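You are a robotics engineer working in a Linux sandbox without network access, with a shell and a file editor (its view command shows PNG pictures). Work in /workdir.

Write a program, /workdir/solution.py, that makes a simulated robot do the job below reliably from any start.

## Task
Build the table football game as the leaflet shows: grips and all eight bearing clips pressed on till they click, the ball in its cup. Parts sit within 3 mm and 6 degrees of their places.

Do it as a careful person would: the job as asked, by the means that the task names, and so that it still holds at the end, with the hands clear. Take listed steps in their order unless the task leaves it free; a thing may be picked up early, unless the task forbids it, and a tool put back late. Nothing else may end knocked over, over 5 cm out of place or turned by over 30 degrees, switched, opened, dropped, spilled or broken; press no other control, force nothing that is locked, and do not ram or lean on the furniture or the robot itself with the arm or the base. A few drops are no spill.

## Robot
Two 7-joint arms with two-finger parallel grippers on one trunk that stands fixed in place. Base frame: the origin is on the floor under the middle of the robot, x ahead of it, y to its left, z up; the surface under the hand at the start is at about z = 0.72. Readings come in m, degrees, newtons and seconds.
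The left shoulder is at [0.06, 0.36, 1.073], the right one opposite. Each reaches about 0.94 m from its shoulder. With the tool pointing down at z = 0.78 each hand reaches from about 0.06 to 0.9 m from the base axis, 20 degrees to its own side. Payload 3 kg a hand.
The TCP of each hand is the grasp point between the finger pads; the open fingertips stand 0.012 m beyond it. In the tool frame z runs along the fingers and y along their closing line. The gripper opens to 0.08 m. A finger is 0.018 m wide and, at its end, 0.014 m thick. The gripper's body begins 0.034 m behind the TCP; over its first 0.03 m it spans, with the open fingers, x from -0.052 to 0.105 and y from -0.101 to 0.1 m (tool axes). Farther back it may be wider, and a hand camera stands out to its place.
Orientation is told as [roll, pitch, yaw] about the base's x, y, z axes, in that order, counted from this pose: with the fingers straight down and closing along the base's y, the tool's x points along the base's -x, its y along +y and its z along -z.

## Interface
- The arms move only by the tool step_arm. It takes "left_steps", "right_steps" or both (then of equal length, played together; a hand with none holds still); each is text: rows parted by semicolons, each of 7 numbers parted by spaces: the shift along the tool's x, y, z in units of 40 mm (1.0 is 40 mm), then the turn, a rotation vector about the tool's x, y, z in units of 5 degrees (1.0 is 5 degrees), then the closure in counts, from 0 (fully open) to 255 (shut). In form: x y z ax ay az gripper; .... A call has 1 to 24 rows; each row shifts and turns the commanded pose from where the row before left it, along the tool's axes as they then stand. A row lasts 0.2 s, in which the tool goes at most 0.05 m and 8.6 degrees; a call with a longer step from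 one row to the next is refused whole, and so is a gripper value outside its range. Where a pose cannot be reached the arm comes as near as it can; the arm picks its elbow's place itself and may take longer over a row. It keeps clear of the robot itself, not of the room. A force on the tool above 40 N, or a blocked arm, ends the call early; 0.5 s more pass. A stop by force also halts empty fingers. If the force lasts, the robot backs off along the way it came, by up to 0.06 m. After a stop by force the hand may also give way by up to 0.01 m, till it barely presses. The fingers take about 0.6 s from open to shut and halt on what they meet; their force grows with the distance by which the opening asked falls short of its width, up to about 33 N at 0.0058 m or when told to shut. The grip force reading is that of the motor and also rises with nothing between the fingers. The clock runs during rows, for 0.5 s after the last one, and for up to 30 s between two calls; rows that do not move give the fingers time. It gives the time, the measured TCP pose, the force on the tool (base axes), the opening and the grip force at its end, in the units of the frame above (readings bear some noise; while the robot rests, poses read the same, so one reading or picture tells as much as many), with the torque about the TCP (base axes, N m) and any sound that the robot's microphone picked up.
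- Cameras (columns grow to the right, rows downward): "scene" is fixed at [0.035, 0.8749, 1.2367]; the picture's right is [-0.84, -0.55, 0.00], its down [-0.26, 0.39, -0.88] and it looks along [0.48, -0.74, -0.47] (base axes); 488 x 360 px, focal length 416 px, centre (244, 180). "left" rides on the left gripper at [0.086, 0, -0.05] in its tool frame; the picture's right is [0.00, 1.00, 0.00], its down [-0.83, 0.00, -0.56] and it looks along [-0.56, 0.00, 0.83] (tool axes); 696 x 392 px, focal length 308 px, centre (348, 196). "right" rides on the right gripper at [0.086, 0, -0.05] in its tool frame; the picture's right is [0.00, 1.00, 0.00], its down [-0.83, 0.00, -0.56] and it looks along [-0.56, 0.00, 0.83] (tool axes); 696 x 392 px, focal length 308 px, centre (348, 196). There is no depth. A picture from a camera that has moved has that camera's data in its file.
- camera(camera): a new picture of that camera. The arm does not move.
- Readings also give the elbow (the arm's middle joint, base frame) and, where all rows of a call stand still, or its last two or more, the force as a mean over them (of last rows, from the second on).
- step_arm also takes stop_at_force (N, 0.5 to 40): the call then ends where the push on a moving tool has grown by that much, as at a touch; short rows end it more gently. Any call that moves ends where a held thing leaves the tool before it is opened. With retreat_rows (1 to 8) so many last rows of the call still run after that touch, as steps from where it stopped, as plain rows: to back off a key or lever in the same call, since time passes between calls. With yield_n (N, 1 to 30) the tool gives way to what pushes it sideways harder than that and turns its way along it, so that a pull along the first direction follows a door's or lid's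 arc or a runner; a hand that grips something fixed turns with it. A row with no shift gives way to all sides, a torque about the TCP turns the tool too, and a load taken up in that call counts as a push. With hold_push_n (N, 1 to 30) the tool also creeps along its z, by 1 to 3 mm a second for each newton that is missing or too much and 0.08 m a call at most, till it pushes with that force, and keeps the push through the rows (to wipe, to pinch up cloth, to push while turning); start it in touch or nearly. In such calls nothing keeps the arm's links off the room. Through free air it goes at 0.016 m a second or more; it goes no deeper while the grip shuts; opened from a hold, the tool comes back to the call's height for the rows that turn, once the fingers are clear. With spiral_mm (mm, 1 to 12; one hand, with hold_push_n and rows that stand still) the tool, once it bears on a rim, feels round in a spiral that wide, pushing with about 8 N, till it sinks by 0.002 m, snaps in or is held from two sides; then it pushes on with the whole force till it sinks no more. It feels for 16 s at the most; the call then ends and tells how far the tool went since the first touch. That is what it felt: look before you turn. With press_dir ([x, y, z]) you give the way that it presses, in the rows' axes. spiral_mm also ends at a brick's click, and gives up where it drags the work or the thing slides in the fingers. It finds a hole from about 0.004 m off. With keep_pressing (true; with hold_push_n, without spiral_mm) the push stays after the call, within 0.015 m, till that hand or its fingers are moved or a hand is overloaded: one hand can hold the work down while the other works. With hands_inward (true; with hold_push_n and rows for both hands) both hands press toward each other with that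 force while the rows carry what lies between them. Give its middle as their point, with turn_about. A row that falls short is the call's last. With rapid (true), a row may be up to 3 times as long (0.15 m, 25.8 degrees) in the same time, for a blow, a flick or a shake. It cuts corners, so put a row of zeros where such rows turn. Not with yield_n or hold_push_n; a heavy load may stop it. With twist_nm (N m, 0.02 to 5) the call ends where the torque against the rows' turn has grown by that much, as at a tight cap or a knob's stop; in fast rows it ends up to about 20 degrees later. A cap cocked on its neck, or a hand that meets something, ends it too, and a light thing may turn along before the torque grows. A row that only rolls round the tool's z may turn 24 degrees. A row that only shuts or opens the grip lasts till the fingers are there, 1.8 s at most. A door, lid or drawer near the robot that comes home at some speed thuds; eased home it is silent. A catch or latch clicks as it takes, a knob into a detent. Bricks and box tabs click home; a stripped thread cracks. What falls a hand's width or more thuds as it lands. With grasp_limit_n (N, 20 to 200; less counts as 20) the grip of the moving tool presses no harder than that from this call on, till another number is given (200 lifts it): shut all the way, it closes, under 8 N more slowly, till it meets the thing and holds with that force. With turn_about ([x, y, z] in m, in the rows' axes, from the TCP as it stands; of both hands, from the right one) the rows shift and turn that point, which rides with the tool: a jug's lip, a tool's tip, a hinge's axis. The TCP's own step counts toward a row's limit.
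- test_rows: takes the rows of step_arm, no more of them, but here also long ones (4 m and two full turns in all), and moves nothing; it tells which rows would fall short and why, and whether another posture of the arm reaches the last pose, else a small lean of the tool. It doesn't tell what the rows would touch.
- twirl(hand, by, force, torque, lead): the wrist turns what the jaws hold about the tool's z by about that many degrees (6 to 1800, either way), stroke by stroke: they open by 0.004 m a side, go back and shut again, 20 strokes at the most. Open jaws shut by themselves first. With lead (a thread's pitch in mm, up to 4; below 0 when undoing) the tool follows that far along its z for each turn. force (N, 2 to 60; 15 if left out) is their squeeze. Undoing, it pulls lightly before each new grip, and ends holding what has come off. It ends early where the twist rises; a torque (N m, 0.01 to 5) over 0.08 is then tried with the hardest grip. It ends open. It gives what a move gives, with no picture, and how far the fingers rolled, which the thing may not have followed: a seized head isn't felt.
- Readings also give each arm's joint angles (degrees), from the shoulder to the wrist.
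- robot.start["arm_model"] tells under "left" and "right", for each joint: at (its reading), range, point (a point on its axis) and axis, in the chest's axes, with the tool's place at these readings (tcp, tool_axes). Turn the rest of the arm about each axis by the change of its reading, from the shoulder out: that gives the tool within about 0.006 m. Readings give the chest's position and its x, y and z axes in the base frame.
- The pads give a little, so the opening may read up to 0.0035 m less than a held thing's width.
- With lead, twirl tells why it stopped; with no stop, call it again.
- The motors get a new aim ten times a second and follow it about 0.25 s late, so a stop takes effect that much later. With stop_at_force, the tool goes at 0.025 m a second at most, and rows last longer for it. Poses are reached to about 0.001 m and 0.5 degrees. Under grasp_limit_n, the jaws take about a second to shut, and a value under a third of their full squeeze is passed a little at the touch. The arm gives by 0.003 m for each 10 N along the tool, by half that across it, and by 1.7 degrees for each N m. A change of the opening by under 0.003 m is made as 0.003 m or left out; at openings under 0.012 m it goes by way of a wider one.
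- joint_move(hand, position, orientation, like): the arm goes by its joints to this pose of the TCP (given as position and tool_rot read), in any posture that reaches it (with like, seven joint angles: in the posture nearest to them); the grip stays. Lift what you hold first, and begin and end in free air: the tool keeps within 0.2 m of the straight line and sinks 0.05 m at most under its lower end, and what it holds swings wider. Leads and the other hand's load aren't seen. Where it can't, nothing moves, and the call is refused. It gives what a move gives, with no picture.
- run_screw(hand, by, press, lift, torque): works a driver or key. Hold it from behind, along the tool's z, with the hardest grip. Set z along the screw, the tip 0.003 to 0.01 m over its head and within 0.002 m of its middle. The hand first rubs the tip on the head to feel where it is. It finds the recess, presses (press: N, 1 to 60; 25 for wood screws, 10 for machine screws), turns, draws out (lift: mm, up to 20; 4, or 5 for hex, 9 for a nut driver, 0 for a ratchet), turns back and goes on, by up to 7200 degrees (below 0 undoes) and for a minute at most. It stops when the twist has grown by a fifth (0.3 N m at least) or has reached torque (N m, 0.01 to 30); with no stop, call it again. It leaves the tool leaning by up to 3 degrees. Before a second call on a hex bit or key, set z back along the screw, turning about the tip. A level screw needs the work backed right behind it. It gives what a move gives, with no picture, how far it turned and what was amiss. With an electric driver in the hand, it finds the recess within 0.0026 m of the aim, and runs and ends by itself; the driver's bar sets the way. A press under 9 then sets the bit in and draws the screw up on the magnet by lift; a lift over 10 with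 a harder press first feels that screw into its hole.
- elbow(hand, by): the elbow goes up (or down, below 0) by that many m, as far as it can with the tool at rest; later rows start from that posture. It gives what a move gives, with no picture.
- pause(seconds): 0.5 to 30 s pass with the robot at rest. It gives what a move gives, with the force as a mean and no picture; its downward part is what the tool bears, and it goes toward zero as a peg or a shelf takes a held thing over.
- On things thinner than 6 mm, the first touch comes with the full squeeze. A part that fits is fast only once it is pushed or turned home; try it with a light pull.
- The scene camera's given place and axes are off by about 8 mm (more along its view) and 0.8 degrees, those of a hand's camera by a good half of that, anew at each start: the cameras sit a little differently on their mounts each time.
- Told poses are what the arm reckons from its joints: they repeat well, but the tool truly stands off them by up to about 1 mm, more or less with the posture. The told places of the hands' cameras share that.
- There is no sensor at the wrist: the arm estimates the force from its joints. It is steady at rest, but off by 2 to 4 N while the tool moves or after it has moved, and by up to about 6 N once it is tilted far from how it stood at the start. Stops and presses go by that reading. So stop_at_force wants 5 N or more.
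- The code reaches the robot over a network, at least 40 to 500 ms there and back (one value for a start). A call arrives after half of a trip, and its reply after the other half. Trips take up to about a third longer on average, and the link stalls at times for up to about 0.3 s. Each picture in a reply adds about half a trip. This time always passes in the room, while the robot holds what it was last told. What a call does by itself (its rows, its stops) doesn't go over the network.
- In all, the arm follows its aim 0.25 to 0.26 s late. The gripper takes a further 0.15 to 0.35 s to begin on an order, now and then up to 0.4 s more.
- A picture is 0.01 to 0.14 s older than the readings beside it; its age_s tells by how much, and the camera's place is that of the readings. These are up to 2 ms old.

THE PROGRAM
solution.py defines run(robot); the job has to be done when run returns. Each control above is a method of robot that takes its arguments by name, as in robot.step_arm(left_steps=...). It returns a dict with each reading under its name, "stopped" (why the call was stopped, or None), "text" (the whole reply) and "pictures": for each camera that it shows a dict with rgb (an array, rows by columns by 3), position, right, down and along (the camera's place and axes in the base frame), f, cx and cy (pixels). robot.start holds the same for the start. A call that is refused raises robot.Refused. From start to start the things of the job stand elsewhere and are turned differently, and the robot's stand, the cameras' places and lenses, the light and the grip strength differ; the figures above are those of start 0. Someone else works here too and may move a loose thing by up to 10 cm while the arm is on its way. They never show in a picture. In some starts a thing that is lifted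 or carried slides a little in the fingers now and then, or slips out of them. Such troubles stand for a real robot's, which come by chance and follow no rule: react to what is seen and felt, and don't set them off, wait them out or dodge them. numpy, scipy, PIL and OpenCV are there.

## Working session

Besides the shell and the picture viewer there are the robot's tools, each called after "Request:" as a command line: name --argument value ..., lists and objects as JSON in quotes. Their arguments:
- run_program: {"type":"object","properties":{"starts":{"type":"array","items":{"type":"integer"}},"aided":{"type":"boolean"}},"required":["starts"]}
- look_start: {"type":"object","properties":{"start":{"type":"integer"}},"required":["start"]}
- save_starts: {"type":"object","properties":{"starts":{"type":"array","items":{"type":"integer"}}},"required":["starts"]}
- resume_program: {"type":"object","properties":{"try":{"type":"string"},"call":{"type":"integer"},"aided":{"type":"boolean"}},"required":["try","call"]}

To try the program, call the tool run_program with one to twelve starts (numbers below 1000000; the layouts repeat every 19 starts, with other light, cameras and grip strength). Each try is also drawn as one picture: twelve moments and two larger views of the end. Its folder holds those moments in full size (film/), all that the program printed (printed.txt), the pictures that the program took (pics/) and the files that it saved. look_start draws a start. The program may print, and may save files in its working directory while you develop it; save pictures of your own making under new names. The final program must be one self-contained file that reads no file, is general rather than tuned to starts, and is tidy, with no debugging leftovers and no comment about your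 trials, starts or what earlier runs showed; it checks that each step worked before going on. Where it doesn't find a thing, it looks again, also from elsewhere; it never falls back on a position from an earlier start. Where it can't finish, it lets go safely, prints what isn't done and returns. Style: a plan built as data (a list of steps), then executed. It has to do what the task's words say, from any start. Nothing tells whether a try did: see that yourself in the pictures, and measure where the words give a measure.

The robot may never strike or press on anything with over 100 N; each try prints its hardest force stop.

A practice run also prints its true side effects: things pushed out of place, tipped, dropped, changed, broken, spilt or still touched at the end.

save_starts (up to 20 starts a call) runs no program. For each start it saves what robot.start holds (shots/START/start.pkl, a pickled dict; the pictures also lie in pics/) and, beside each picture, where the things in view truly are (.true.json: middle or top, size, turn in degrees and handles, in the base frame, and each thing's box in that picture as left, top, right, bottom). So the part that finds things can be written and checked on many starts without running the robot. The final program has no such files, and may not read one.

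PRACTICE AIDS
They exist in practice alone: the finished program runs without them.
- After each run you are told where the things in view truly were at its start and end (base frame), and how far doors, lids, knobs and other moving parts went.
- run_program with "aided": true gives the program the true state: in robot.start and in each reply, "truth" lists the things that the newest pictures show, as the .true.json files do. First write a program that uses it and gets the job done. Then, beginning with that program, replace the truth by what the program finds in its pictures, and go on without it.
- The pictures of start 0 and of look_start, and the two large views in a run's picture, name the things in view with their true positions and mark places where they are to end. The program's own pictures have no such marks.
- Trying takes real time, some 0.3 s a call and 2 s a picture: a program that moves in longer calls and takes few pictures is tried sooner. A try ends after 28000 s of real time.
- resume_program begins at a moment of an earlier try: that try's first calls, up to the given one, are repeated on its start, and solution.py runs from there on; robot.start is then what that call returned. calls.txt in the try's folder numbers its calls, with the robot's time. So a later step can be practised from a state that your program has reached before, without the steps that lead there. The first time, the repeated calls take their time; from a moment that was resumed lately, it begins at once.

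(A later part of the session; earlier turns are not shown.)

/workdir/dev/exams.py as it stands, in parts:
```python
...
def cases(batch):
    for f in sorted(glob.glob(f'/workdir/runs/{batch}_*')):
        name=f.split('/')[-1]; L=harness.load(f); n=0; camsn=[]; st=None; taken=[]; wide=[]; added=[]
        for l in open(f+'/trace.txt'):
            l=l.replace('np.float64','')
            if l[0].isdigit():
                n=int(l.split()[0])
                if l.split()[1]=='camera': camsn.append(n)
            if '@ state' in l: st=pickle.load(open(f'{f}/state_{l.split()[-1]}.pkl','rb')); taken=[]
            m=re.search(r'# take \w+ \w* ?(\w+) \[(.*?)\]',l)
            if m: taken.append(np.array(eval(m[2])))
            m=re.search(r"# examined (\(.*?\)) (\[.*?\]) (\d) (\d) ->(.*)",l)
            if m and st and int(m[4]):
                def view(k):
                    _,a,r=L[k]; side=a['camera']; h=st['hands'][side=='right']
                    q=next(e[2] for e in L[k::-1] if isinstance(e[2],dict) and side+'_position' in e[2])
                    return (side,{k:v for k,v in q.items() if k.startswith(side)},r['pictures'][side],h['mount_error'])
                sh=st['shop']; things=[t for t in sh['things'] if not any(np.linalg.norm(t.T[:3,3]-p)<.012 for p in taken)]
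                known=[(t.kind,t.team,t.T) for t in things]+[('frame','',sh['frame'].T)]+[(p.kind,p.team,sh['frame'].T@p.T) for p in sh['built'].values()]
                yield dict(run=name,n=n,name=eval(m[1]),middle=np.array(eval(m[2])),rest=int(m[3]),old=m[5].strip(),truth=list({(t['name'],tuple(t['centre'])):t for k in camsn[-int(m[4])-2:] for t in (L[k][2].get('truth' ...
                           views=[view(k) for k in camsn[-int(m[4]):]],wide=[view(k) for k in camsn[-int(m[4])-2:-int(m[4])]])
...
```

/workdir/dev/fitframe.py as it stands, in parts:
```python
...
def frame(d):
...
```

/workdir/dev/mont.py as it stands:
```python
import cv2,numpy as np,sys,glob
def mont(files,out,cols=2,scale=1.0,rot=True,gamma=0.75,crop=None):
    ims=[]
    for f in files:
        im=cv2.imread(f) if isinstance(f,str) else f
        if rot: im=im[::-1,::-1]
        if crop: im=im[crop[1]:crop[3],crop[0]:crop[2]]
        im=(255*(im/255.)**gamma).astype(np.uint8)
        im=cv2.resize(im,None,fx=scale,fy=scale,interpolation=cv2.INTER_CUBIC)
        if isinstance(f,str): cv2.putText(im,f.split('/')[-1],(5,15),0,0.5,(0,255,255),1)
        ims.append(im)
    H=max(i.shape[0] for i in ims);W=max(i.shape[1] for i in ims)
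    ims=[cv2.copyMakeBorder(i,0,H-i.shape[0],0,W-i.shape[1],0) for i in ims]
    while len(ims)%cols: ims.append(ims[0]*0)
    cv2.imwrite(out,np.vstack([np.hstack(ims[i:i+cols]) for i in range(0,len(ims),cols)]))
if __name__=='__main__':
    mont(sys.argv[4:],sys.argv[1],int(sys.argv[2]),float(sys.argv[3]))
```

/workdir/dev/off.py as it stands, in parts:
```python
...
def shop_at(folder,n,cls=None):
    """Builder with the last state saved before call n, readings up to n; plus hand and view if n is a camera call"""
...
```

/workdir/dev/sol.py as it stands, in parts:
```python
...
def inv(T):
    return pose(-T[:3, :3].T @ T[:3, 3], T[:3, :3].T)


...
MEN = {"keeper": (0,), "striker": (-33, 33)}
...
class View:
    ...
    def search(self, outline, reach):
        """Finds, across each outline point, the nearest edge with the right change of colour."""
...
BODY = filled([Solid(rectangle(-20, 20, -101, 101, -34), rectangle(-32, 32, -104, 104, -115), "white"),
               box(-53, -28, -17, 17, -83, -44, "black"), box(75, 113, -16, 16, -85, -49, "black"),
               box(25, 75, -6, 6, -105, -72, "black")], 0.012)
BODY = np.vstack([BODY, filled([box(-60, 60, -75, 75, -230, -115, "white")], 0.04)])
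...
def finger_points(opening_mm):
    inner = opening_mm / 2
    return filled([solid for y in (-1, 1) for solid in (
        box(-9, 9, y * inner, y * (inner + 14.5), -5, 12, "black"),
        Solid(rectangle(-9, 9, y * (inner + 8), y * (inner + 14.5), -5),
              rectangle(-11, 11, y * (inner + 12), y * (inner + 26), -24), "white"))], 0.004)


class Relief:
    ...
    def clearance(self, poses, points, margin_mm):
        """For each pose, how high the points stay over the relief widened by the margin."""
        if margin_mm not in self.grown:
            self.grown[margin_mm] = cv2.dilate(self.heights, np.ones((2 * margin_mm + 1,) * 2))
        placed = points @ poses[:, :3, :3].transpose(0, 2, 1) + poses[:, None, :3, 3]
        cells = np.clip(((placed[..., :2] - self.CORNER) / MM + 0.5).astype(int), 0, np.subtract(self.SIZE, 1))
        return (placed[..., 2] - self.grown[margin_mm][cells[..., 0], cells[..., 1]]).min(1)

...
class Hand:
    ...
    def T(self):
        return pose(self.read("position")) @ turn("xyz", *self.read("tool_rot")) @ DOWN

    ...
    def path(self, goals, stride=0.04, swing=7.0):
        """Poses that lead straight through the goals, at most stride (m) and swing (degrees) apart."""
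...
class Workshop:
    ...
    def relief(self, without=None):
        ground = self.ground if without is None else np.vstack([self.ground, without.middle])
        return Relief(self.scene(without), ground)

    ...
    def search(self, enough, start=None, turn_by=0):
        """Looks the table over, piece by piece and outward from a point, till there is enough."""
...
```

```bash
tail -n 12 /tmp/bash_jobs.1000/010ad217c449/stdout; cd /workdir; sh dev/tr.sh 022_start12 585 602 230; cat dev/tr.sh dev/ctx.sh
```

```text
   start2 313  ball v4 0s truth 158mm -> None [0.09]
   start2 339 blue grip v4 0s truth 213mm -> None [0.34]
   start2 495 red keeper v4 21s truth 18mm tilt89 h66 -> rest0 tilt18 s0.80 lead653 w2226 err0.6
   start3 1129 blue striker v4 63s truth 18mm tilt76 h125 -> rest0 tilt23 s0.80 lead493 w3327 err1.1
   start4 982 red keeper v4 10s truth 17mm tilt68 h162 -> rest0 tilt23 s0.81 lead611 w2183 err0.9
!! start6 478 red striker v4 56s truth 18mm tilt55 h209 -> None [0.31, 0.31, 0.27]
!! start6 1019 red striker v4 66s truth 18mm tilt55 h209 -> None [0.35, 0.29, 0.26]
   start6 1231 red striker v4 15s truth 18mm tilt69 h154 -> rest0 tilt38 s0.81 lead650 w3883 err1.4
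   start6 1287 blue striker v4 66s truth 18mm tilt106 h128 -> rest0 tilt44 s0.79 lead571 w4886 err0.5
   start6 1315 blue striker v4 40s truth 17mm tilt90 h63 -> rest0 tilt12 s0.58 lead864 w2433 err1.2
   start6 1349  ball v2 0s truth 225mm -> None [0.05]
34 cases
585 J  t1062.1 l p[225.5,112.7,899.0] r[0.0,-10.8,80.2] F[0.1,-1.2,-0.1] w79.6 
586 s  t1063.3 l p[225.5,112.8,899.0] r[-0.1,-10.8,80.1] F[-0.1,-1.2,-0.1] w79.6 
587 camera left
   # gone rack [0.5744,0.3456,0.72] 0.3889
   # fallen options [] 0
   # noted 
   # noted clip:0.53@220,-78(no) clip:0.53@-132,377(no) clip:0.62@-67,391(no) ring:0.82@421,699(no)
588 J  t1072.5 l p[399.8,540.1,1039.8] r[-0.2,0.0,0.1] F[1.0,-1.2,-0.4] w79.6 
589 s  t1073.7 l p[400.1,539.9,1039.8] r[-0.1,0.0,0.1] F[0.9,-1.4,-0.6] w79.6 
590 J  t1075.9 r p[266.0,-158.2,932.8] r[0.1,29.1,30.0] F[2.0,-1.1,1.3] w79.9 
591 s  t1077.1 r p[266.5,-158.3,933.3] r[0.0,29.1,30.0] F[1.2,-0.7,1.0] w79.9 
592 camera right
593 J  t1080.2 r p[186.7,-67.7,898.3] r[0.0,-10.9,-60.1] F[-0.8,0.2,1.4] w79.9 
594 s  t1081.4 r p[186.5,-67.7,898.7] r[0.0,-10.8,-60.0] F[-0.9,0.1,1.0] w79.9 
595 camera right
   # fallen options [] 0
   # noted 
   # noted ball:0.52@260,189
596 J  t1088.9 r p[399.6,-540.1,1039.8] r[0.1,0.2,0.0] F[1.3,1.2,0.6] w79.9 
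597 s  t1090.1 r p[399.8,-539.8,1040.0] r[0.0,0.2,-0.1] F[1.2,1.1,0.6] w79.9 
598 J  t1094.2 l p[251.7,189.6,1019.8] r[0.1,1.0,177.9] F[2.1,-0.6,-0.3] w79.6 
599 s  t1095.9 l p[253.1,187.8,898.2] r[0.1,1.0,178.0] F[1.3,-1.7,0.4] w79.6 
   # TROUBLE lower blue goal the left hand fell short by 103 mm (None)
600 s  t1096.7 l p[253.1,187.8,898.2] r[0.1,1.0,178.0] F[1.5,-1.6,0.6] w79.6 
601 s saf15 t1098.6 l p[253.5,188.8,930.5] r[0.1,1.0,178.0] F[1.0,-0.7,-1.4] w79.6 
602 s  t1099.6 l p[253.5,188.6,973.4] r[0.1,1.0,178.0] F[0.5,-1.8,-2.3] w79.6 
   # TROUBLE lower blue goal the left hand fell short by 103 mm (None)
   @ state 602
   ## STEP 4 make room cpu228 real1527
# usage: tr.sh folder from [to]
awk -v a=$2 -v b=${3:-99999} '/^[0-9]/{n=$1} n>=a && n<=b' /workdir/runs/$1*/trace.txt | sed "s/step_arm/s/; s/joint_move/J/; s/, /,/g; s/{'stop_at_force': \([0-9]*\)}/saf\1/; s/stopped in row \([0-9]*\) ([a-z]* hand): the force on the tool changed.*/TOUCH\1/" | cut -c1-${4:-200}
# usage: ctx.sh folder [before] [width] : lines before each TROUBLE
grep -B${2:-8} 'TROUBLE' /workdir/runs/$1*/trace.txt | sed "s/step_arm/s/; s/joint_move/J/; s/, /,/g; s/{'stop_at_force': \([0-9]*\)}/saf\1/; s/stopped in row \([0-9]*\) ([a-z]* hand): the force on the tool changed.*/TOUCH\1/" | cut -c1-${3:-170}
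```

```bash
cd /workdir; python - <<'EOF'
import glob,re
for f in sorted(glob.glob('runs/02[012]_*/trace.txt')):
    k=0; last=''; out=[]; t=0; tt=0; held=False
    for l in open(f):
        m=re.search(r' t(\d+\.\d)',l)
        if m and l[0].isdigit(): t=float(m[1])
        m=re.search(r'# take (\w+) (\w*) ?(\w+) ',l)
        if m: last=m[2]+m[3]
        if '# load' in l and last: k+=1; cur=last; last=''; tt=t
        if 'TROUBLE' in l and ('left the tool' in l or 'slipped' in l): out.append(f'{k}:{cur}+{t-tt:.0f}s'+('(L)' if 'left the tool' in l else '(s)'))
    print(f.split('/')[1],'takes',k,out)
EOF
```

```text
020_start1 takes 21 []
020_start2 takes 24 []
020_start3 takes 23 []
020_start4 takes 23 ['5:bluegoal+6s(L)']
021_start10 takes 23 []
021_start11 takes 25 []
021_start12 takes 30 ['2:clip+4s(L)']
021_start13 takes 23 []
021_start14 takes 23 ['4:redgoal+14s(s)']
021_start15 takes 25 []
021_start16 takes 21 []
021_start5 takes 22 []
021_start6 takes 27 ['11:clip+4s(L)', '17:clip+4s(L)']
021_start7 takes 24 []
021_start8 takes 22 []
021_start9 takes 21 []
022_start0 takes 11 ['3:clip+6s(L)', '5:bluegoal+2s(L)', '6:bluegoal+4s(L)']
022_start1 takes 28 []
022_start11 takes 25 []
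022_start12 takes 13 []
022_start13 takes 32 []
022_start14 takes 9 ['9:bluegoal+6s(L)']
022_start17 takes 4 []
022_start18 takes 32 ['9:bluegoal+3s(L)']
022_start2 takes 12 []
022_start3 takes 8 []
022_start4 takes 8 []
022_start6 takes 19 []
```

```bash
cd /workdir; for f in 020_start4 021_start14 022_start0 022_start14 022_start18 021_start6 021_start12; do echo "== $f"; grep -E '# take|# load|TROUBLE|left the tool' runs/$f/trace.txt | sed 's/np.float64//g' | grep -B4 -E 'TROUBLE.*(left the tool|slipped)' | grep -v TROUBLE | sed "s/step_arm/s/; s/joint_move/J/; s/, /,/g" | cut -c1-175 | tail -9; done
```

```text
== 020_start4
   # take right blue goal [0.3396,0.157,0.72] grasp [-8.0,-0.0,47.0] 0.3 0
   # take right blue goal [0.4033,0.1494,0.72] grasp [-8.0,-0.0,47.0] 0.3 0
   # load goal [0.96,0.96,0.96,0.01,0.02] 87 w57.4 [-0.1219,0.1025,0.0] true[-0.5,0.6,0.2] tilt0
149 J  t275.2 r p[720.7,-8.0,894.7] r[0.2,-0.1,-1.3] F[-0.1,-0.9,-0.2] w0.0 stopped (right hand): the held thing left the tool; the commanded pose is now the measured one stop
== 021_start14
   # take right red goal [0.7383,-0.2377,0.72] grasp [-8.0,0.0,47.0] 0.3 0
   # load goal [0.81,0.82,0.76,0.45,0.0] 14 w57.4 [-0.4671,-0.2201,0.0] true[-0.5,4.0,0.2] tilt0
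   # load goal [0.28,0.26,0.48,0.27,0.29] 67 w57.4 [-0.88,2.0,0.0] true[-3.7,0.1,0.8] tilt0
109 s {'stop_at_force': 6} t231.3 r p[447.7,-79.8,818.9] r[0.1,-0.2,-0.6] F[-1.6,-0.4,-0.1] w4.6 stopped in row 10 (right hand): the held thing left the tool; the commanded po
== 022_start0
   # load goal [0.89,0.89,0.88,0.9,0.54] 74 w57.4 [0.1173,-0.3939,0.0003] true[0.1,-0.3,-0.1] tilt0
   # take right blue goal [0.3902,0.3443,0.72] grasp [-8.0,-0.0,47.0] 0.3 0.0
   # load goal [0.86,0.86,0.86,0.86,0.86] 165 w57.8 [0.5832,-0.1623,-0.0009] true[0.5,-0.5,0.2] tilt0
177 s  t345.1 r p[386.4,337.6,861.6] r[0.0,-0.2,-119.2] F[-0.4,-1.5,-1.1] w47.5 stopped in row 3 (right hand): the held thing left the tool; the commanded pose is now the meas
--
   # take left blue goal [0.4198,0.3029,0.7365] grasp [11.2,0.0,40.92] 2.74 0.0
   # take left blue goal [0.4142,0.3365,0.7365] grasp [10.76,0.0,41.57] 2.74 0.0
   # load goal [0.86,0.83,0.87,0.85,0.84] 58 w58.1 [0.04,2.5,0.0] true[0.7,0.5,0.5] tilt90
287 J  t565.8 l p[389.7,320.1,867.5] r[-0.4,24.3,-124.7] F[-1.9,-0.4,-1.2] w0.0 stopped (left hand): the held thing left the tool; the commanded pose is now the measured one h
== 022_start14
   # take left blue goal [0.6599,0.0976,0.7283] grasp [12.0,0.0,23.8] 1.38 22.0
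   # take left blue goal [0.6636,0.1071,0.7365] grasp [17.0,0.0,23.8] 1.125 0.0
   # load goal [0.92,0.92,0.92,0.33,0.5] 175 w57.4 [0.9584,0.1681,0.0004] true[-0.5,0.2,0.5] tilt90
390 J  t883.9 l p[609.7,75.5,862.0] r[0.2,-0.1,148.1] F[-1.0,2.9,-0.6] w26.2 stopped (left hand): the held thing left the tool; the commanded pose is now the measured one hear
== 022_start18
   # load goal [0.42,0.42,0.42,0.39,0.38] 128 w57.3 [0.09,-1.51,0.0] true[11.1,0.4,0.6] tilt107
   # take right blue goal [0.5789,-0.3694,0.7365] grasp [11.2,0.0,40.92] 2.74 0.0
   # load goal [0.76,0.76,0.51,0.51,0.48] 80 w58.0 [-0.198,0.1262,0.0001] true[0.2,0.1,0.5] tilt90
518 s  t1159.1 r p[550.9,-339.4,870.4] r[0.1,-26.0,-45.7] F[-2.6,-0.3,1.1] w0.0 stopped in row 1 (right hand): the held thing left the tool; the commanded pose is now the meas
== 021_start6
   # load keeper [0.68,0.75,0.67,0.64,0.67] 61 w5.5 [-0.32,1.96,-3.37] true[0.0,1.1,0.3] tilt90
   # take left  clip [0.4702,0.3237,0.72] grasp [0.0,-0.0,16.0] 0.0 0
   # load clip [0.62,0.62,0.62,0.43,0.41] 61 w18.6 [-0.4245,-0.5676,0.0] 
295 J  t527.3 l p[493.6,239.6,870.3] r[0.3,0.3,-34.6] F[-0.5,0.4,-0.8] w0.0 stopped (left hand): the held thing left the tool; the commanded pose is now the measured one heard
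--
   # load clip [0.68,0.33,0.63,0.63,0.2] 60 w18.3 [0.5,-1.45,-0.0] true[0.4,0.4,-1.4] tilt0
   # take right  clip [0.6,-0.3959,0.72] grasp [-0.0,0.0,16.0] 0.0 0
   # load clip [0.64,0.65,0.64,0.15,0.15] 59 w18.6 [-0.0468,1.048,-0.0] true[-0.1,0.1,0.0] tilt0
479 J  t775.6 r p[617.1,-259.8,870.5] r[-0.2,0.1,49.1] F[-0.4,1.7,0.2] w0.0 stopped (right hand): the held thing left the tool; the commanded pose is now the measured one hear
== 021_start12
   # load grip [0.45,0.45,0.18,0.13,0.0] 80 w55.5 [0.38,1.48,0.21] true[0.9,-0.4,-0.0] tilt90
   # take left  clip [0.299,0.2007,0.72] grasp [6.36,1.24,16.88] 1.715 11
   # load clip [0.94,0.94,0.56,0.07,0.06] 50 w18.5 [-1.36,2.55,-0.0] 
107 J  t206.9 l p[334.0,216.6,891.5] r[-0.1,9.7,-47.8] F[0.6,-1.2,-0.9] w0.0 stopped (left hand): the held thing left the tool; the commanded pose is now the measured one hear
```

```bash
cd /workdir; head -c 1500 runs/023_start101/calls.txt; grep -n -i "left the tool\|thud" runs/023_start10[01]/calls.txt | cut -c1-200; ls runs/023_start101/pics | wc -l
```

```text
1 3.0 s joint_move
2 4.2 s step_arm
3 6.9 s joint_move
4 8.3 s step_arm
5 8.5 s camera
6 10.9 s joint_move
7 12.2 s step_arm
8 12.5 s camera
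9 15.3 s joint_move
10 16.6 s step_arm
11 16.9 s camera
12 19.0 s joint_move
13 20.4 s step_arm
14 20.6 s camera
15 25.1 s joint_move
16 26.4 s step_arm
17 26.6 s camera
18 28.5 s joint_move
19 29.8 s step_arm
20 30.0 s camera
21 33.1 s joint_move
22 34.4 s step_arm
23 38.1 s joint_move
24 39.5 s step_arm
25 39.7 s camera
26 42.4 s joint_move
27 43.7 s step_arm
28 43.9 s camera
29 46.8 s joint_move
30 48.1 s step_arm
31 48.4 s camera
32 50.7 s joint_move
33 52.0 s step_arm
34 52.2 s camera
35 56.7 s joint_move
36 58.0 s step_arm
37 58.3 s camera
38 60.1 s joint_move
39 61.5 s step_arm
40 61.7 s camera
41 85.6 s joint_move
42 86.9 s step_arm
43 90.0 s joint_move
44 92.1 s step_arm
45 92.3 s camera
46 95.1 s joint_move
47 96.5 s step_arm
48 96.7 s camera
49 103.9 s joint_move
50 105.2 s step_arm
51 107.9 s joint_move
52 109.4 s step_arm
53 109.6 s camera
54 111.3 s step_arm
55 115.7 s step_arm
56 117.2 s step_arm
57 117.5 s camera
58 119.2 s step_arm
59 120.2 s step_arm
60 123.3 s joint_move
61 124.6 s step_arm
62 128.6 s step_arm
63 130.8 s step_arm
64 132.1 s step_arm
65 133.8 s step_arm
66 134.0 s camera
67 136.4 s step_arm
68 138.5 s joint_move
69 139.8 s step_arm
70 143.0 s joint_move
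71 144.5 s step_arm
72 144.7 s camera
73 146.4 s step_arm
74 150.7 s step_arm
75 152.1 s step_arm
76 152.3 s camera
77 153.9 s step_arm
78 155.6 s step_322
```

```bash
cd /workdir; for s in 13 14 17 2; do echo "== $s"; grep -E '^[0-9]|TROUBLE|examined' runs/022_start$s/trace.txt | awk '/^[0-9]/{n=$1;next} {print n,$0}' | grep -v "examined ('clip'" | sed 's/np.float64//g; s/, /,/g' | cut -c1-190 | head -24; done
```

```text
== 13
226    # TROUBLE lower blue goal TEST DROP goal
249    # examined ('goal','blue') [0.6244,0.1458,0.725] 1 4 -> [0.6184,0.1479,0.7365] 4 0.7789 5822.0967 | blue goal true[-1.4,1.1,-0.5] tilt90 h33
249    # TROUBLE lower blue goal there is no room to take the goal
292    # examined ('goal','blue') [0.54,0.16,0.7365] 4 4 -> [0.5486,0.154,0.7365] 4 0.8083 7453.963 | blue goal true[-1.6,1.0,-0.5] tilt90 h33
324    # examined ('goal','blue') [0.62,0.29,0.7467] 0 4 -> [0.612,0.2979,0.7438] 0 0.8658 9442.947 | blue goal true[-1.0,0.1,0.2] tilt0 h48
397    # TROUBLE lay blue striker TEST DROP striker
415    # examined ('striker','blue') [0.6815,0.3046,0.7817] 0 4 -> [0.6809,0.3048,0.7807] 0 0.7019 871.001 | striker rod true[-2.1,0.1,-0.3] tilt90 h63
464    # TROUBLE press clip on the red keeper rod at the cup's wall TEST DROP clip
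540    # TROUBLE press clip on the blue striker rod at the cup's wall TEST DROP clip
601    # TROUBLE press clip on the blue striker rod at the cup's wall the fingers did not shut on the clip as they should
733    # TROUBLE press clip on the red striker rod at the cup's wall TEST DROP clip
1152    # TROUBLE press clip on the blue keeper rod at the cup's wall TEST DROP clip
1245    # TROUBLE press clip on the red keeper rod at the wall without the cup TEST DROP clip
== 14
129    # TROUBLE lower red goal TEST DROP goal
150    # examined ('goal','red') [0.5133,-0.0439,0.7423] 3 4 -> [0.5101,-0.0495,0.7525] 4 0.9114 3449.5117 | red goal true[-0.1,0.5,-0.5] tilt90 h33
187    # TROUBLE lower red goal there is no room to take the goal
195    # TROUBLE lower red goal there is no room to take the goal
215    # TROUBLE lower blue goal TEST DROP goal
239    # examined ('goal','blue') [0.674,0.0853,0.7239] 1 4 -> [0.6717,0.0882,0.7332] 4 0.5778 462.07812 | blue goal true[0.3,-1.2,2.8] tilt90 h33
319    # TROUBLE lower blue goal the left hand has met something
353    # examined ('grip','blue') [0.6933,0.0914,0.73] 0 4 ->
379    # examined ('goal','blue') [0.669,0.0603,0.7438] 0 4 -> [0.6739,0.0857,0.7365] 4 0.8192 4547.422 | blue goal true[0.1,1.3,-0.5] tilt90 h33
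390    # TROUBLE lower blue goal the left arm was stopped: stopped (left hand): the held thing left the tool; the commanded pose is now the measured one
== 17
80    # TROUBLE lower red goal TEST DROP goal
238    # examined ('goal','red') [0.7424,-0.3363,0.7438] 0 4 ->
346    # examined ('grip','red') [0.7729,-0.1933,0.73] 0 4 -> [0.8426,0.0072,0.7495] 0 0.5651 0.0 | bearing clip true[-75.6,-179.2,-20.5] tilt0 h18
420    # examined ('goal','red') [0.8521,-0.0166,0.7333] 2 1 ->
420    # examined ('ball','') [0.7889,-0.53,0.7299] 0 0 ->
533    # TROUBLE lower red goal no goal is to be seen
653    # examined ('goal','red') [0.7525,-0.2977,0.7438] 0 4 ->
669    # examined ('grip','red') [0.782,-0.1989,0.73] 0 4 ->
855    # TROUBLE lower red goal no goal is to be seen
896    # TROUBLE lower blue goal TEST DROP goal
932    # examined ('goal','blue') [0.5045,-0.0513,0.7532] 4 4 -> [0.5033,-0.0511,0.7535] 4 0.6238 6991.4756 | blue goal true[0.7,1.1,-1.5] tilt90 h33
932    # TROUBLE lower blue goal there is no room to take the goal
946    # TROUBLE lower blue goal the right hand has met something
== 2
65    # TROUBLE make room the fingers did not shut on the clip as they should
161    # TROUBLE lower red goal TEST DROP goal
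183    # examined ('goal','red') [0.4884,-0.0409,0.7531] 3 4 -> [0.4887,-0.0408,0.7526] 3 0.9548 3995.7783 | red goal true[-0.7,-1.2,-0.6] tilt90 h33
215    # examined ('goal','red') [0.55,-0.46,0.7365] 3 4 -> [0.5509,-0.4594,0.7365] 3 0.8255 5737.674 | red goal true[0.1,-0.6,-0.5] tilt90 h33
247    # examined ('goal','red') [0.48,-0.26,0.7476] 0 4 -> [0.481,-0.2641,0.7438] 0 0.8867 8051.506 | red goal true[0.0,-0.9,0.2] tilt0 h48
291    # TROUBLE lower blue goal TEST DROP goal
313    # examined ('ball','') [0.7312,0.3771,0.7299] 0 4 ->
339    # examined ('grip','blue') [0.7297,0.324,0.73] 0 4 -> [0.8517,0.2003,0.7376] 0 0.6251 0.0 | blue goal true[-18.7,20.7,-1.6] tilt90 h33
380    # examined ('goal','blue') [0.8289,0.2175,0.745] 0 4 -> [0.8322,0.2215,0.7365] 3 0.7515 2606.912 | blue goal true[0.8,-0.5,-0.5] tilt90 h33
430    # examined ('goal','blue') [0.82,0.3,0.7365] 3 4 -> [0.8168,0.2988,0.7365] 3 0.7604 4873.865 | blue goal true[0.2,0.2,-0.5] tilt90 h33
437    # TROUBLE lower blue goal the left hand has met something
452    # TROUBLE lower blue goal the left hand has met something
476    # TROUBLE lay red keeper TEST DROP keeper
495    # examined ('keeper','red') [0.4921,-0.0493,0.8043] 0 4 -> [0.4918,-0.0493,0.8049] 0 0.7959 656.98047 | keeper rod true[-0.3,-0.5,-0.2] tilt89 h66
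495    # TROUBLE lay red keeper no hand can reach the place of the keeper
502    # TROUBLE lay red keeper no hand can reach the place of the keeper
```

```bash
cd /workdir; sh dev/tr.sh 022_start2 430 452 190; echo; sh dev/tr.sh 022_start14 310 319 190; echo; sh dev/tr.sh 022_start17 932 952 190; ls runs/022_start2/v4[345]*
```

```text
430 camera left
   # fallen options [0.76,0.76,0.56,0.52,0.34,0.27,0.27,0.24] 22
   # alike [(3,0.76,22415),(3,0.62,17541),(4,0.56,15874),(4,0.59,14750)]
   # examined ('goal','blue') [0.82,0.3,0.7365] 3 4 -> [0.8168,0.2988,0.7365] 3 0.7604 4873.865 | blue goal true[0.2,0.2,-0.5] tilt90 h33
   # take left blue goal [0.8321,0.2806,0.7365] grasp [-10.76,0.0,41.57] 2.74 0.0
431 s  t793.0 l p[813.1,275.4,869.5] r[-0.1,-10.9,75.2] F[-0.8,-1.9,-0.6] w80.1 
432 J  t794.9 l p[805.8,312.6,869.9] r[0.0,41.0,130.2] F[0.1,-0.8,1.1] w80.1 
433 s  t796.3 l p[805.8,312.6,830.5] r[-0.1,41.0,130.0] F[0.3,-1.9,0.1] w80.1 
434 camera left
   # inspect goal 0.74 6206 [0.0,-0.63,0.28,9.86,0.0,0.0]
435 s  t798.1 l p[806.2,313.0,830.4] r[-0.1,41.0,129.5] F[-1.7,-2.9,-2.3] w70.0 
436 s saf8 t802.0 l p[806.1,313.2,759.2] r[0.0,40.9,129.6] F[1.0,-1.2,0.2] w70.0 TOUCH5
437 s saf8 t803.3 l p[805.8,313.9,753.1] r[0.8,40.4,130.2] F[-1.7,1.2,0.4] w70.0 TOUCH1
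   # TROUBLE lower blue goal the left hand has met something
438 s  t804.5 l p[806.2,313.1,753.7] r[0.5,40.7,129.6] F[1.0,-0.1,2.1] w78.1 
439 s saf15 t808.2 l p[805.8,313.4,830.2] r[-0.1,40.9,129.1] F[-0.2,-1.7,-0.5] w78.1 
440 s  t809.4 l p[806.0,313.5,870.1] r[-0.1,40.9,129.0] F[-0.1,-1.4,0.5] w78.1 
441 J  t814.3 l p[805.9,327.7,933.6] r[-0.1,19.1,-90.1] F[1.1,-1.1,-2.2] w78.1 
442 s  t815.5 l p[806.0,327.7,933.7] r[-0.1,19.1,-90.1] F[1.1,-1.1,-2.2] w78.1 
443 camera left
444 J  t818.4 l p[755.2,314.1,928.5] r[-0.1,9.0,0.0] F[1.1,1.0,0.8] w78.1 
445 s  t819.6 l p[755.5,314.0,928.4] r[-0.1,9.0,0.0] F[0.7,1.0,-0.2] w78.1 
446 camera left
   # gone clip [0.8434,0.0562,0.761] 0.3845
   # noted 
   # noted 
   # take left blue goal [0.832,0.281,0.7365] grasp [-10.76,0.0,41.57] 2.74 0.0
447 J  t826.5 l p[805.8,313.2,869.9] r[-0.2,41.1,129.5] F[0.3,-0.4,-0.3] w78.1 
448 s  t827.9 l p[805.4,313.4,829.5] r[0.0,41.0,129.3] F[-0.9,-3.2,-0.2] w78.1 
449 camera left
   # inspect goal 0.77 8347 [0.0,-0.55,-0.21,-3.43,0.0,0.0]
450 s  t829.7 l p[806.3,313.6,830.0] r[-0.1,41.0,129.3] F[-0.8,-2.7,0.3] w70.0 
451 s saf8 t833.9 l p[806.6,314.1,752.5] r[0.8,40.4,130.1] F[0.4,-0.5,2.5] w70.0 TOUCH5
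452 s saf8 t835.0 l p[806.4,313.4,752.9] r[0.9,40.8,130.1] F[-1.0,-1.8,1.4] w70.0 TOUCH1
   # TROUBLE lower blue goal the left hand has met something
   @ state 452
   ## STEP 4 make room cpu154 real1090

310 s  t690.2 l p[574.9,173.9,934.6] r[0.3,19.1,-0.1] F[0.3,2.8,-0.2] w79.4 
311 camera left
   # noted 
   # noted 
   # take left blue goal [0.6626,0.1076,0.7283] grasp [11.82,0.38,24.75] 2.18 22.0
312 J  t697.1 l p[671.8,87.8,870.3] r[4.7,9.2,-85.5] F[0.0,1.5,1.6] w79.4 
313 s  t698.6 l p[671.3,87.3,833.0] r[4.7,9.2,-85.5] F[0.5,0.4,2.0] w79.4 
314 camera left
   # inspect goal 0.83 3161 [-1.18,8.7,6.03,10.94,-0.1,2.28]
   # take left blue goal [0.6573,0.0984,0.7283] grasp [11.95,0.2,24.28] 1.78 22.0
315 s  t701.9 l p[666.8,79.2,831.9] r[4.9,-1.0,-85.5] F[-0.5,0.1,2.1] w79.4 
316 camera left
   # inspect goal 0.81 4810 [-0.13,0.05,0.63,4.52,-0.04,0.94]
317 s  t703.7 l p[666.8,79.2,831.8] r[4.9,-1.0,-85.5] F[-0.7,0.4,2.0] w79.4 
318 s saf8 t707.9 l p[667.1,77.9,762.2] r[5.1,-1.1,-85.5] F[0.2,0.0,4.5] w79.4 TOUCH5
319 s saf8 t709.3 l p[667.1,77.8,762.1] r[5.3,-0.9,-85.5] F[0.8,1.0,1.8] w79.4 TOUCH1
   # TROUBLE lower blue goal the left hand has met something

932 camera right
   # fallen options [0.52,0.52,0.46,0.42,0.41,0.38,0.38,0.37] 30
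   # alike [(3,0.52,3535),(3,0.46,2746),(4,0.53,9209),(4,0.62,16201)]
   # examined ('goal','blue') [0.5045,-0.0513,0.7532] 4 4 -> [0.5033,-0.0511,0.7535] 4 0.6238 6991.4756 | blue goal true[0.7,1.1,-1.5] tilt90 h33
   # fallen options [] 0
   # noted 
   # noted 
   # TROUBLE lower blue goal there is no room to take the goal
933 s  t2284.4 r p[508.0,-64.4,841.3] r[0.0,14.2,-75.1] F[0.3,-0.9,0.0] w79.8 
934 s  t2285.7 r p[508.3,-64.0,869.7] r[-0.1,14.1,-75.1] F[2.1,-2.1,-0.3] w79.8 
935 J  t2289.8 r p[508.4,-77.7,934.2] r[0.0,19.1,89.9] F[1.8,0.2,-0.6] w79.8 
936 s  t2291.3 r p[508.4,-77.7,934.2] r[0.0,19.2,89.9] F[0.1,-0.1,-0.4] w79.8 
937 camera right
938 J  t2294.7 r p[495.1,-64.3,933.8] r[-0.1,18.9,-0.3] F[0.1,-0.9,1.5] w79.8 
939 s  t2296.3 r p[495.1,-64.2,933.9] r[0.0,18.9,-0.1] F[0.0,-0.9,1.6] w79.8 
940 camera right
   # fallen options [] 0
   # noted 
   # noted clip:0.56@236,-108(no) clip:0.51@344,206(no)
   # take right blue goal [0.529,-0.0552,0.7533] grasp [17.0,0.0,23.8] 2.005 22.0
941 J  t2305.1 r p[507.2,-45.7,870.1] r[-0.9,0.0,-45.3] F[0.4,-1.6,-0.4] w79.8 
942 s  t2306.7 r p[507.2,-45.7,827.3] r[-0.6,0.2,-45.2] F[0.4,-0.5,0.2] w79.8 
943 camera right
   # inspect goal 0.93 14642 [-0.07,-6.17,1.43,-12.78,0.13,-0.09]
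944 s  t2308.7 r p[504.4,-50.3,827.3] r[-0.6,0.2,-45.8] F[0.9,0.3,-1.4] w79.8 
945 s saf8 t2312.0 r p[503.8,-50.9,774.9] r[-0.7,0.2,-45.7] F[1.2,-0.6,-0.5] w79.8 stopped in row 3 (right hand): the force on the tool passed its limit at 40 N (the readings are from after 
946 s saf8 t2313.4 r p[503.9,-50.9,774.9] r[-0.7,0.2,-45.7] F[1.4,0.0,0.3] w79.8 TOUCH1
   # TROUBLE lower blue goal the right hand has met something
   @ state 946
runs/022_start2/v430_exam0.jpg
runs/022_start2/v430_exam1.jpg
runs/022_start2/v430_exam2.jpg
runs/022_start2/v430_exam3.jpg
runs/022_start2/v434_goal.jpg
runs/022_start2/v446_again.jpg
runs/022_start2/v449_goal.jpg
```

```bash
cd /workdir; export OMP_NUM_THREADS=1 OPENBLAS_NUM_THREADS=1; python - <<'EOF'
import sys; sys.path.insert(0,'/workdir/dev')
from off import *
mont(['runs/022_start2/v434_goal.jpg','runs/022_start2/v446_again.jpg','runs/022_start17/v943_goal.jpg','runs/022_start14/v316_goal.jpg'],'tmp/m.png',2,0.55,rot=False,gamma=1)
for f,n in (('022_start17',946),('022_start14',319),('022_start2',437)):
    shop,_,_=shop_at(f,n)
    for h in shop.hands:
        if h.T[2,3]<.8:
            L=inv(shop.frame.T)@h.T
            print(f,h.side,'tcp',L[:3,3]*1000,'y axis',L[:3,1],'x axis',L[:3,0])
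            rel=shop.relief()
            for name,P in (('body',BODY),('fing',finger_points(round(h.opening*1000)))):
                print(name,[round(float(rel.clearance(h.T[None],P,m)[0])*1000,1) for m in (0,3,6,10,16)])
EOF
```

```text
022_start17 right tcp [-78.161 -39.96   55.022] y axis [ 0.854  0.519 -0.012] x axis [-0.519  0.855  0.003]
body [12.0, 12.0, 11.9, 11.8, 11.6]
fing [8.1, -4.2, -21.7, -34.0, -34.1]
022_start14 left tcp [ 58.921 160.556  41.786] y axis [0.992 0.091 0.092] x axis [-0.09   0.996 -0.016]
body [18.7, 18.7, 18.7, 7.3, 7.3]
fing [25.0, 25.0, 25.0, 25.0, 25.0]
022_start2 left tcp [223.839 353.662  33.1  ] y axis [-0.739 -0.673  0.011] x axis [ 0.518 -0.558  0.648]
body [-12.6, -20.3, -20.3, -28.0, -28.0]
fing [17.6, 17.6, 14.7, 7.4, -0.4]
```

View /workdir/tmp/m.png

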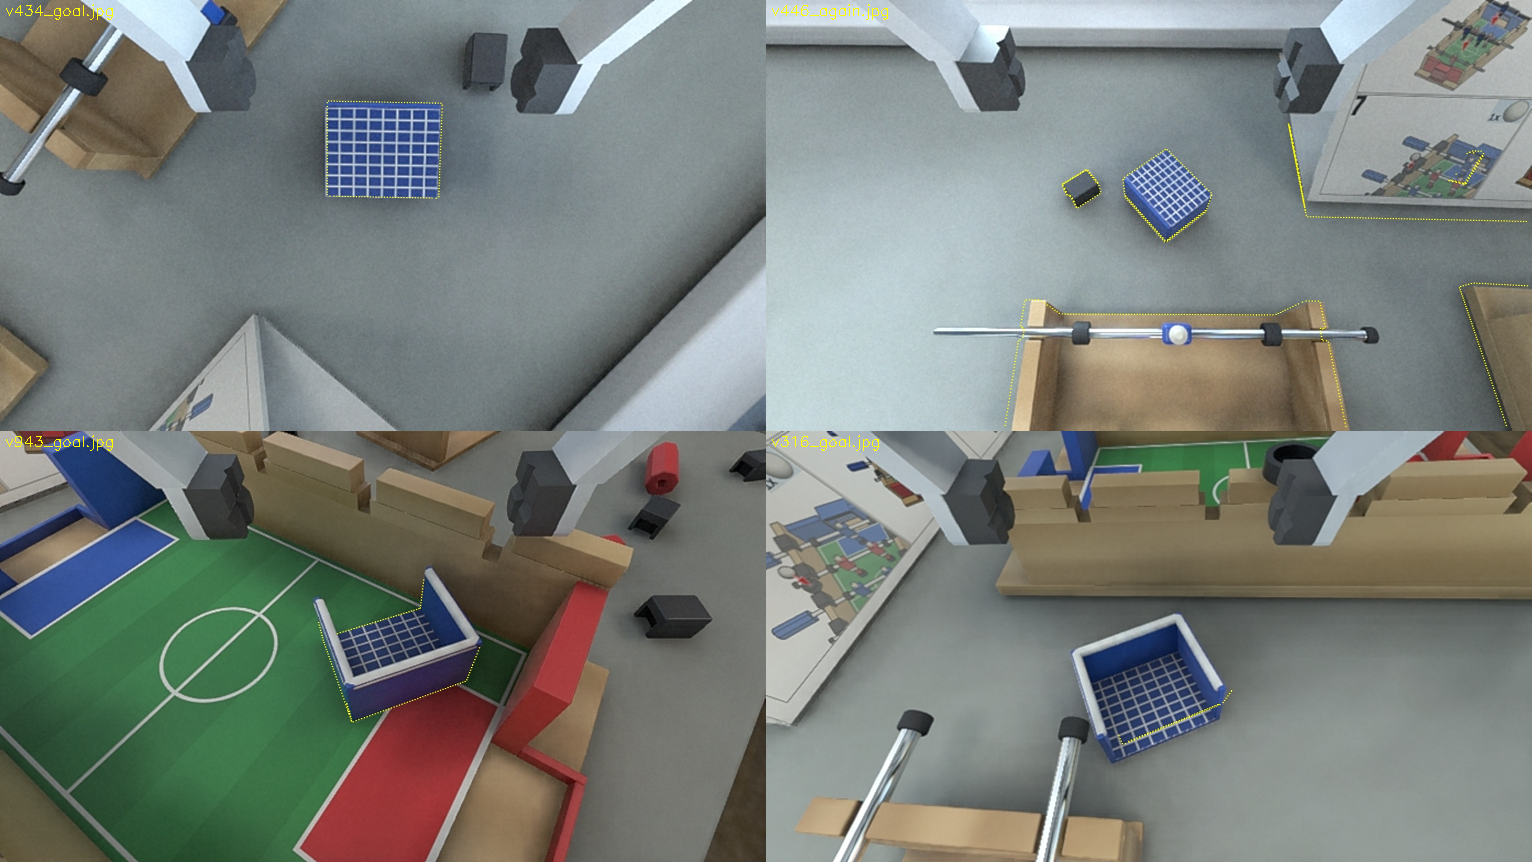

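```bash
cd /workdir; grep -h "# gone" runs/02[012]_*/trace.txt | awk '{print $3}' | sort | uniq -c; for f in runs/02[012]_*; do grep -E '^[0-9]|# gone (rack|keeper|striker)|# noted.*(rack|keeper)' $f/trace.txt | awk -v f=${f#runs/} '/^[0-9]/{n=$1;next} n>50 {print f,n,$0}' | cut -c1-170; done | head -50; grep -h "# take .* goal" runs/02[01]_*/trace.txt | grep -o "grasp.*" | sort | uniq -c | sort -rn | head
```

```text
      7 ball
    169 clip
      4 goal
      5 grip
      9 keeper
     46 rack
     13 ring
      6 striker
020_start1 104    # gone rack [0.6753, -0.4233, 0.72] 0.3936
020_start1 497    # gone keeper [0.6403, -0.4242, 0.7751] 0.0035
020_start1 497    # gone striker [0.7043, -0.4247, 0.775] 0.0697
020_start4 308    # gone rack [0.6219, 0.3443, 0.72] 0.3906
020_start4 482    # gone striker [0.5914, 0.3462, 0.7753] 0.0039
020_start4 482    # gone keeper [0.6504, 0.3466, 0.775] 0.03
021_start10 104    # gone rack [0.6232, -0.376, 0.72] 0.3912
021_start10 745    # gone striker [0.6528, -0.3789, 0.7747] 0.0713
021_start10 745    # gone keeper [0.5885, -0.3791, 0.775] 0.0289
021_start11 481    # gone rack [0.347, 0.0428, 0.72] 0.0039
021_start11 901    # gone rack [0.3324, 0.0362, 0.72] 0.0209
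021_start11 1100    # gone rack [0.3472, 0.0444, 0.72] 0.0155
021_start13 80    # gone rack [0.3335, -0.0393, 0.72] 0.0
021_start13 619    # gone rack [0.349, 0.0223, 0.72] 0.0115
021_start13 681    # gone rack [0.3891, 0.0748, 0.72] 0.0224
021_start13 681    # gone rack [0.3385, -0.0421, 0.72] 0.0
021_start13 713    # gone rack [0.7262, -0.3238, 0.72] 0.324
021_start13 753    # gone rack [0.3323, -0.0383, 0.72] 0.0
021_start13 842    # gone rack [0.3469, -0.0469, 0.72] 0.0
021_start13 908    # gone rack [0.3415, -0.0442, 0.72] 0.0
021_start13 990    # gone rack [0.3479, -0.0476, 0.72] 0.0
021_start13 1072    # gone rack [0.3821, 0.0695, 0.72] 0.0
021_start13 1072    # gone rack [0.3474, -0.0465, 0.72] 0.0
021_start13 1140    # gone rack [0.3732, 0.0638, 0.72] 0.0117
021_start13 1140    # gone rack [0.3411, -0.0436, 0.72] 0.0
021_start13 1223    # gone rack [0.366, 0.0645, 0.72] 0.0264
021_start13 1223    # gone rack [0.3793, -0.0655, 0.72] 0.0385
021_start13 1281    # gone rack [0.397, 0.0781, 0.72] 0.0
021_start13 1281    # gone rack [0.3465, -0.0465, 0.72] 0.0
021_start13 1363    # gone rack [0.3585, 0.056, 0.72] 0.0097
021_start13 1552    # gone rack [0.341, 0.0489, 0.72] 0.007
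021_start13 1620    # gone rack [0.3633, 0.0618, 0.72] 0.0149
021_start13 1688    # gone rack [0.3848, 0.0732, 0.72] 0.0072
021_start13 1688    # gone rack [0.3407, -0.043, 0.72] 0.0
021_start13 1784    # gone rack [0.363, 0.0611, 0.72] 0.0189
021_start14 282    # gone rack [0.3266, 0.0072, 0.72] 0.0101
021_start14 398    # gone rack [0.3189, 0.0027, 0.72] 0.0133
021_start14 522    # gone rack [0.2989, -0.4012, 0.72] 0.0041
021_start14 630    # gone rack [0.3268, 0.0079, 0.72] 0.0097
021_start14 1192    # gone rack [0.3185, 0.0026, 0.72] 0.0017
022_start1 875    # noted rack:0.56@289,-377(no)
022_start12 587    # gone rack [0.5744, 0.3456, 0.72] 0.3889
022_start12 639    # noted rack:0.50@572,298
022_start12 645    # gone rack [0.5705, 0.2997, 0.72] 0.1594
022_start12 714    # noted rack:0.67@570,345 bstriker:0.80@540,344 bkeeper:0.73@601,344
022_start13 258    # noted rack:0.64@367,44(no)
022_start13 1005    # noted rack:0.60@373,51(no)
022_start17 103    # noted rack:0.80@246,-399(no)
022_start17 173    # gone striker [0.6991, -0.3273, 0.7749] 0.2969
022_start17 283    # noted rack:0.73@245,-386(no)
     14 grasp [-8.0, 0.0, 47.0] 0.3 0
      6 grasp [-8.0, -0.0, 47.0] 0.3 0
      5 grasp [-11.52, 0.0, 49.95] 1.3 0
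      5 grasp [-11.0, 0.0, 50.0] 0.9 0
      3 grasp [-9.97, -0.0, 49.82] 1.7 0
      2 grasp [0.0, 0.0, 43.1] 0.0 0
      2 grasp [-8.0, 0.0, 51.0] 0.7 0
      2 grasp [-10.48, -0.0, 49.95] 1.3 0
      1 grasp [-8.0, -0.0, 51.0] 0.7 0
      1 grasp [-6.78, 0.0, 50.74] 1.66 0
```

```bash
cd /workdir; grep -E '^[0-9]|# gone|# noted .' runs/022_start2/trace.txt | awk '/^[0-9]/{n=$1;next} {print n,$0}' | cut -c1-250 | head -30; python - <<'EOF'
import sys; sys.path.insert(0,'/workdir/dev')
from off import *
shop,_,_=shop_at('022_start2',452)
for t in shop.things:
    if t.kind in ('rack',*MEN): print(t.name,t.T[:3,3],t.score)
EOF
```

```text
40    # noted rack:0.73@669,296 bstriker:0.83@640,296 bkeeper:0.79@699,297 rack:0.65@670,-374 rkeeper:0.86@640,-374 rstriker:0.84@701,-374
40    # noted rgoal:0.60@446,627(no) rgrip:0.91@411,-295 rgrip:0.94@517,-373 rgoal:0.74@733,-831(no) rgoal:0.88@755,-320 bgrip:0.93@445,227 bgrip:0.92@520,286 bgoal:0.92@566,137 ring:0.86@454,386 clip:0.90@465,155 clip:0.82@475,345 ring:0.50@726,695(
74    # gone clip [0.7712, 0.0384, 0.72] 0.0441
74    # noted clip:0.68@792,-11
183    # noted clip:0.53@330,-295(no)
298    # gone keeper [0.6974, 0.2963, 0.775] 0.3926
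298    # noted clip:0.63@347,88(no) ball:0.52@731,377
322    # noted bgrip:0.73@730,324 clip:0.50@347,-89(no) clip:0.57@735,281
364    # gone grip [0.8483, 0.2028, 0.7376] 0.2888
391    # noted clip:0.53@826,190
446    # gone clip [0.8434, 0.0562, 0.761] 0.3845
('keeper', 'red') [ 0.64  -0.374  0.775] 0.8553662357865784
('striker', 'red') [ 0.701 -0.374  0.775] 0.8443794697225879
('striker', 'blue') [0.64  0.296 0.775] 0.8462173894478912
('rack', '') [0.669 0.296 0.72 ] 0.7704992078627244
('rack', '') [ 0.67  -0.374  0.72 ] 0.6480412252423406
```

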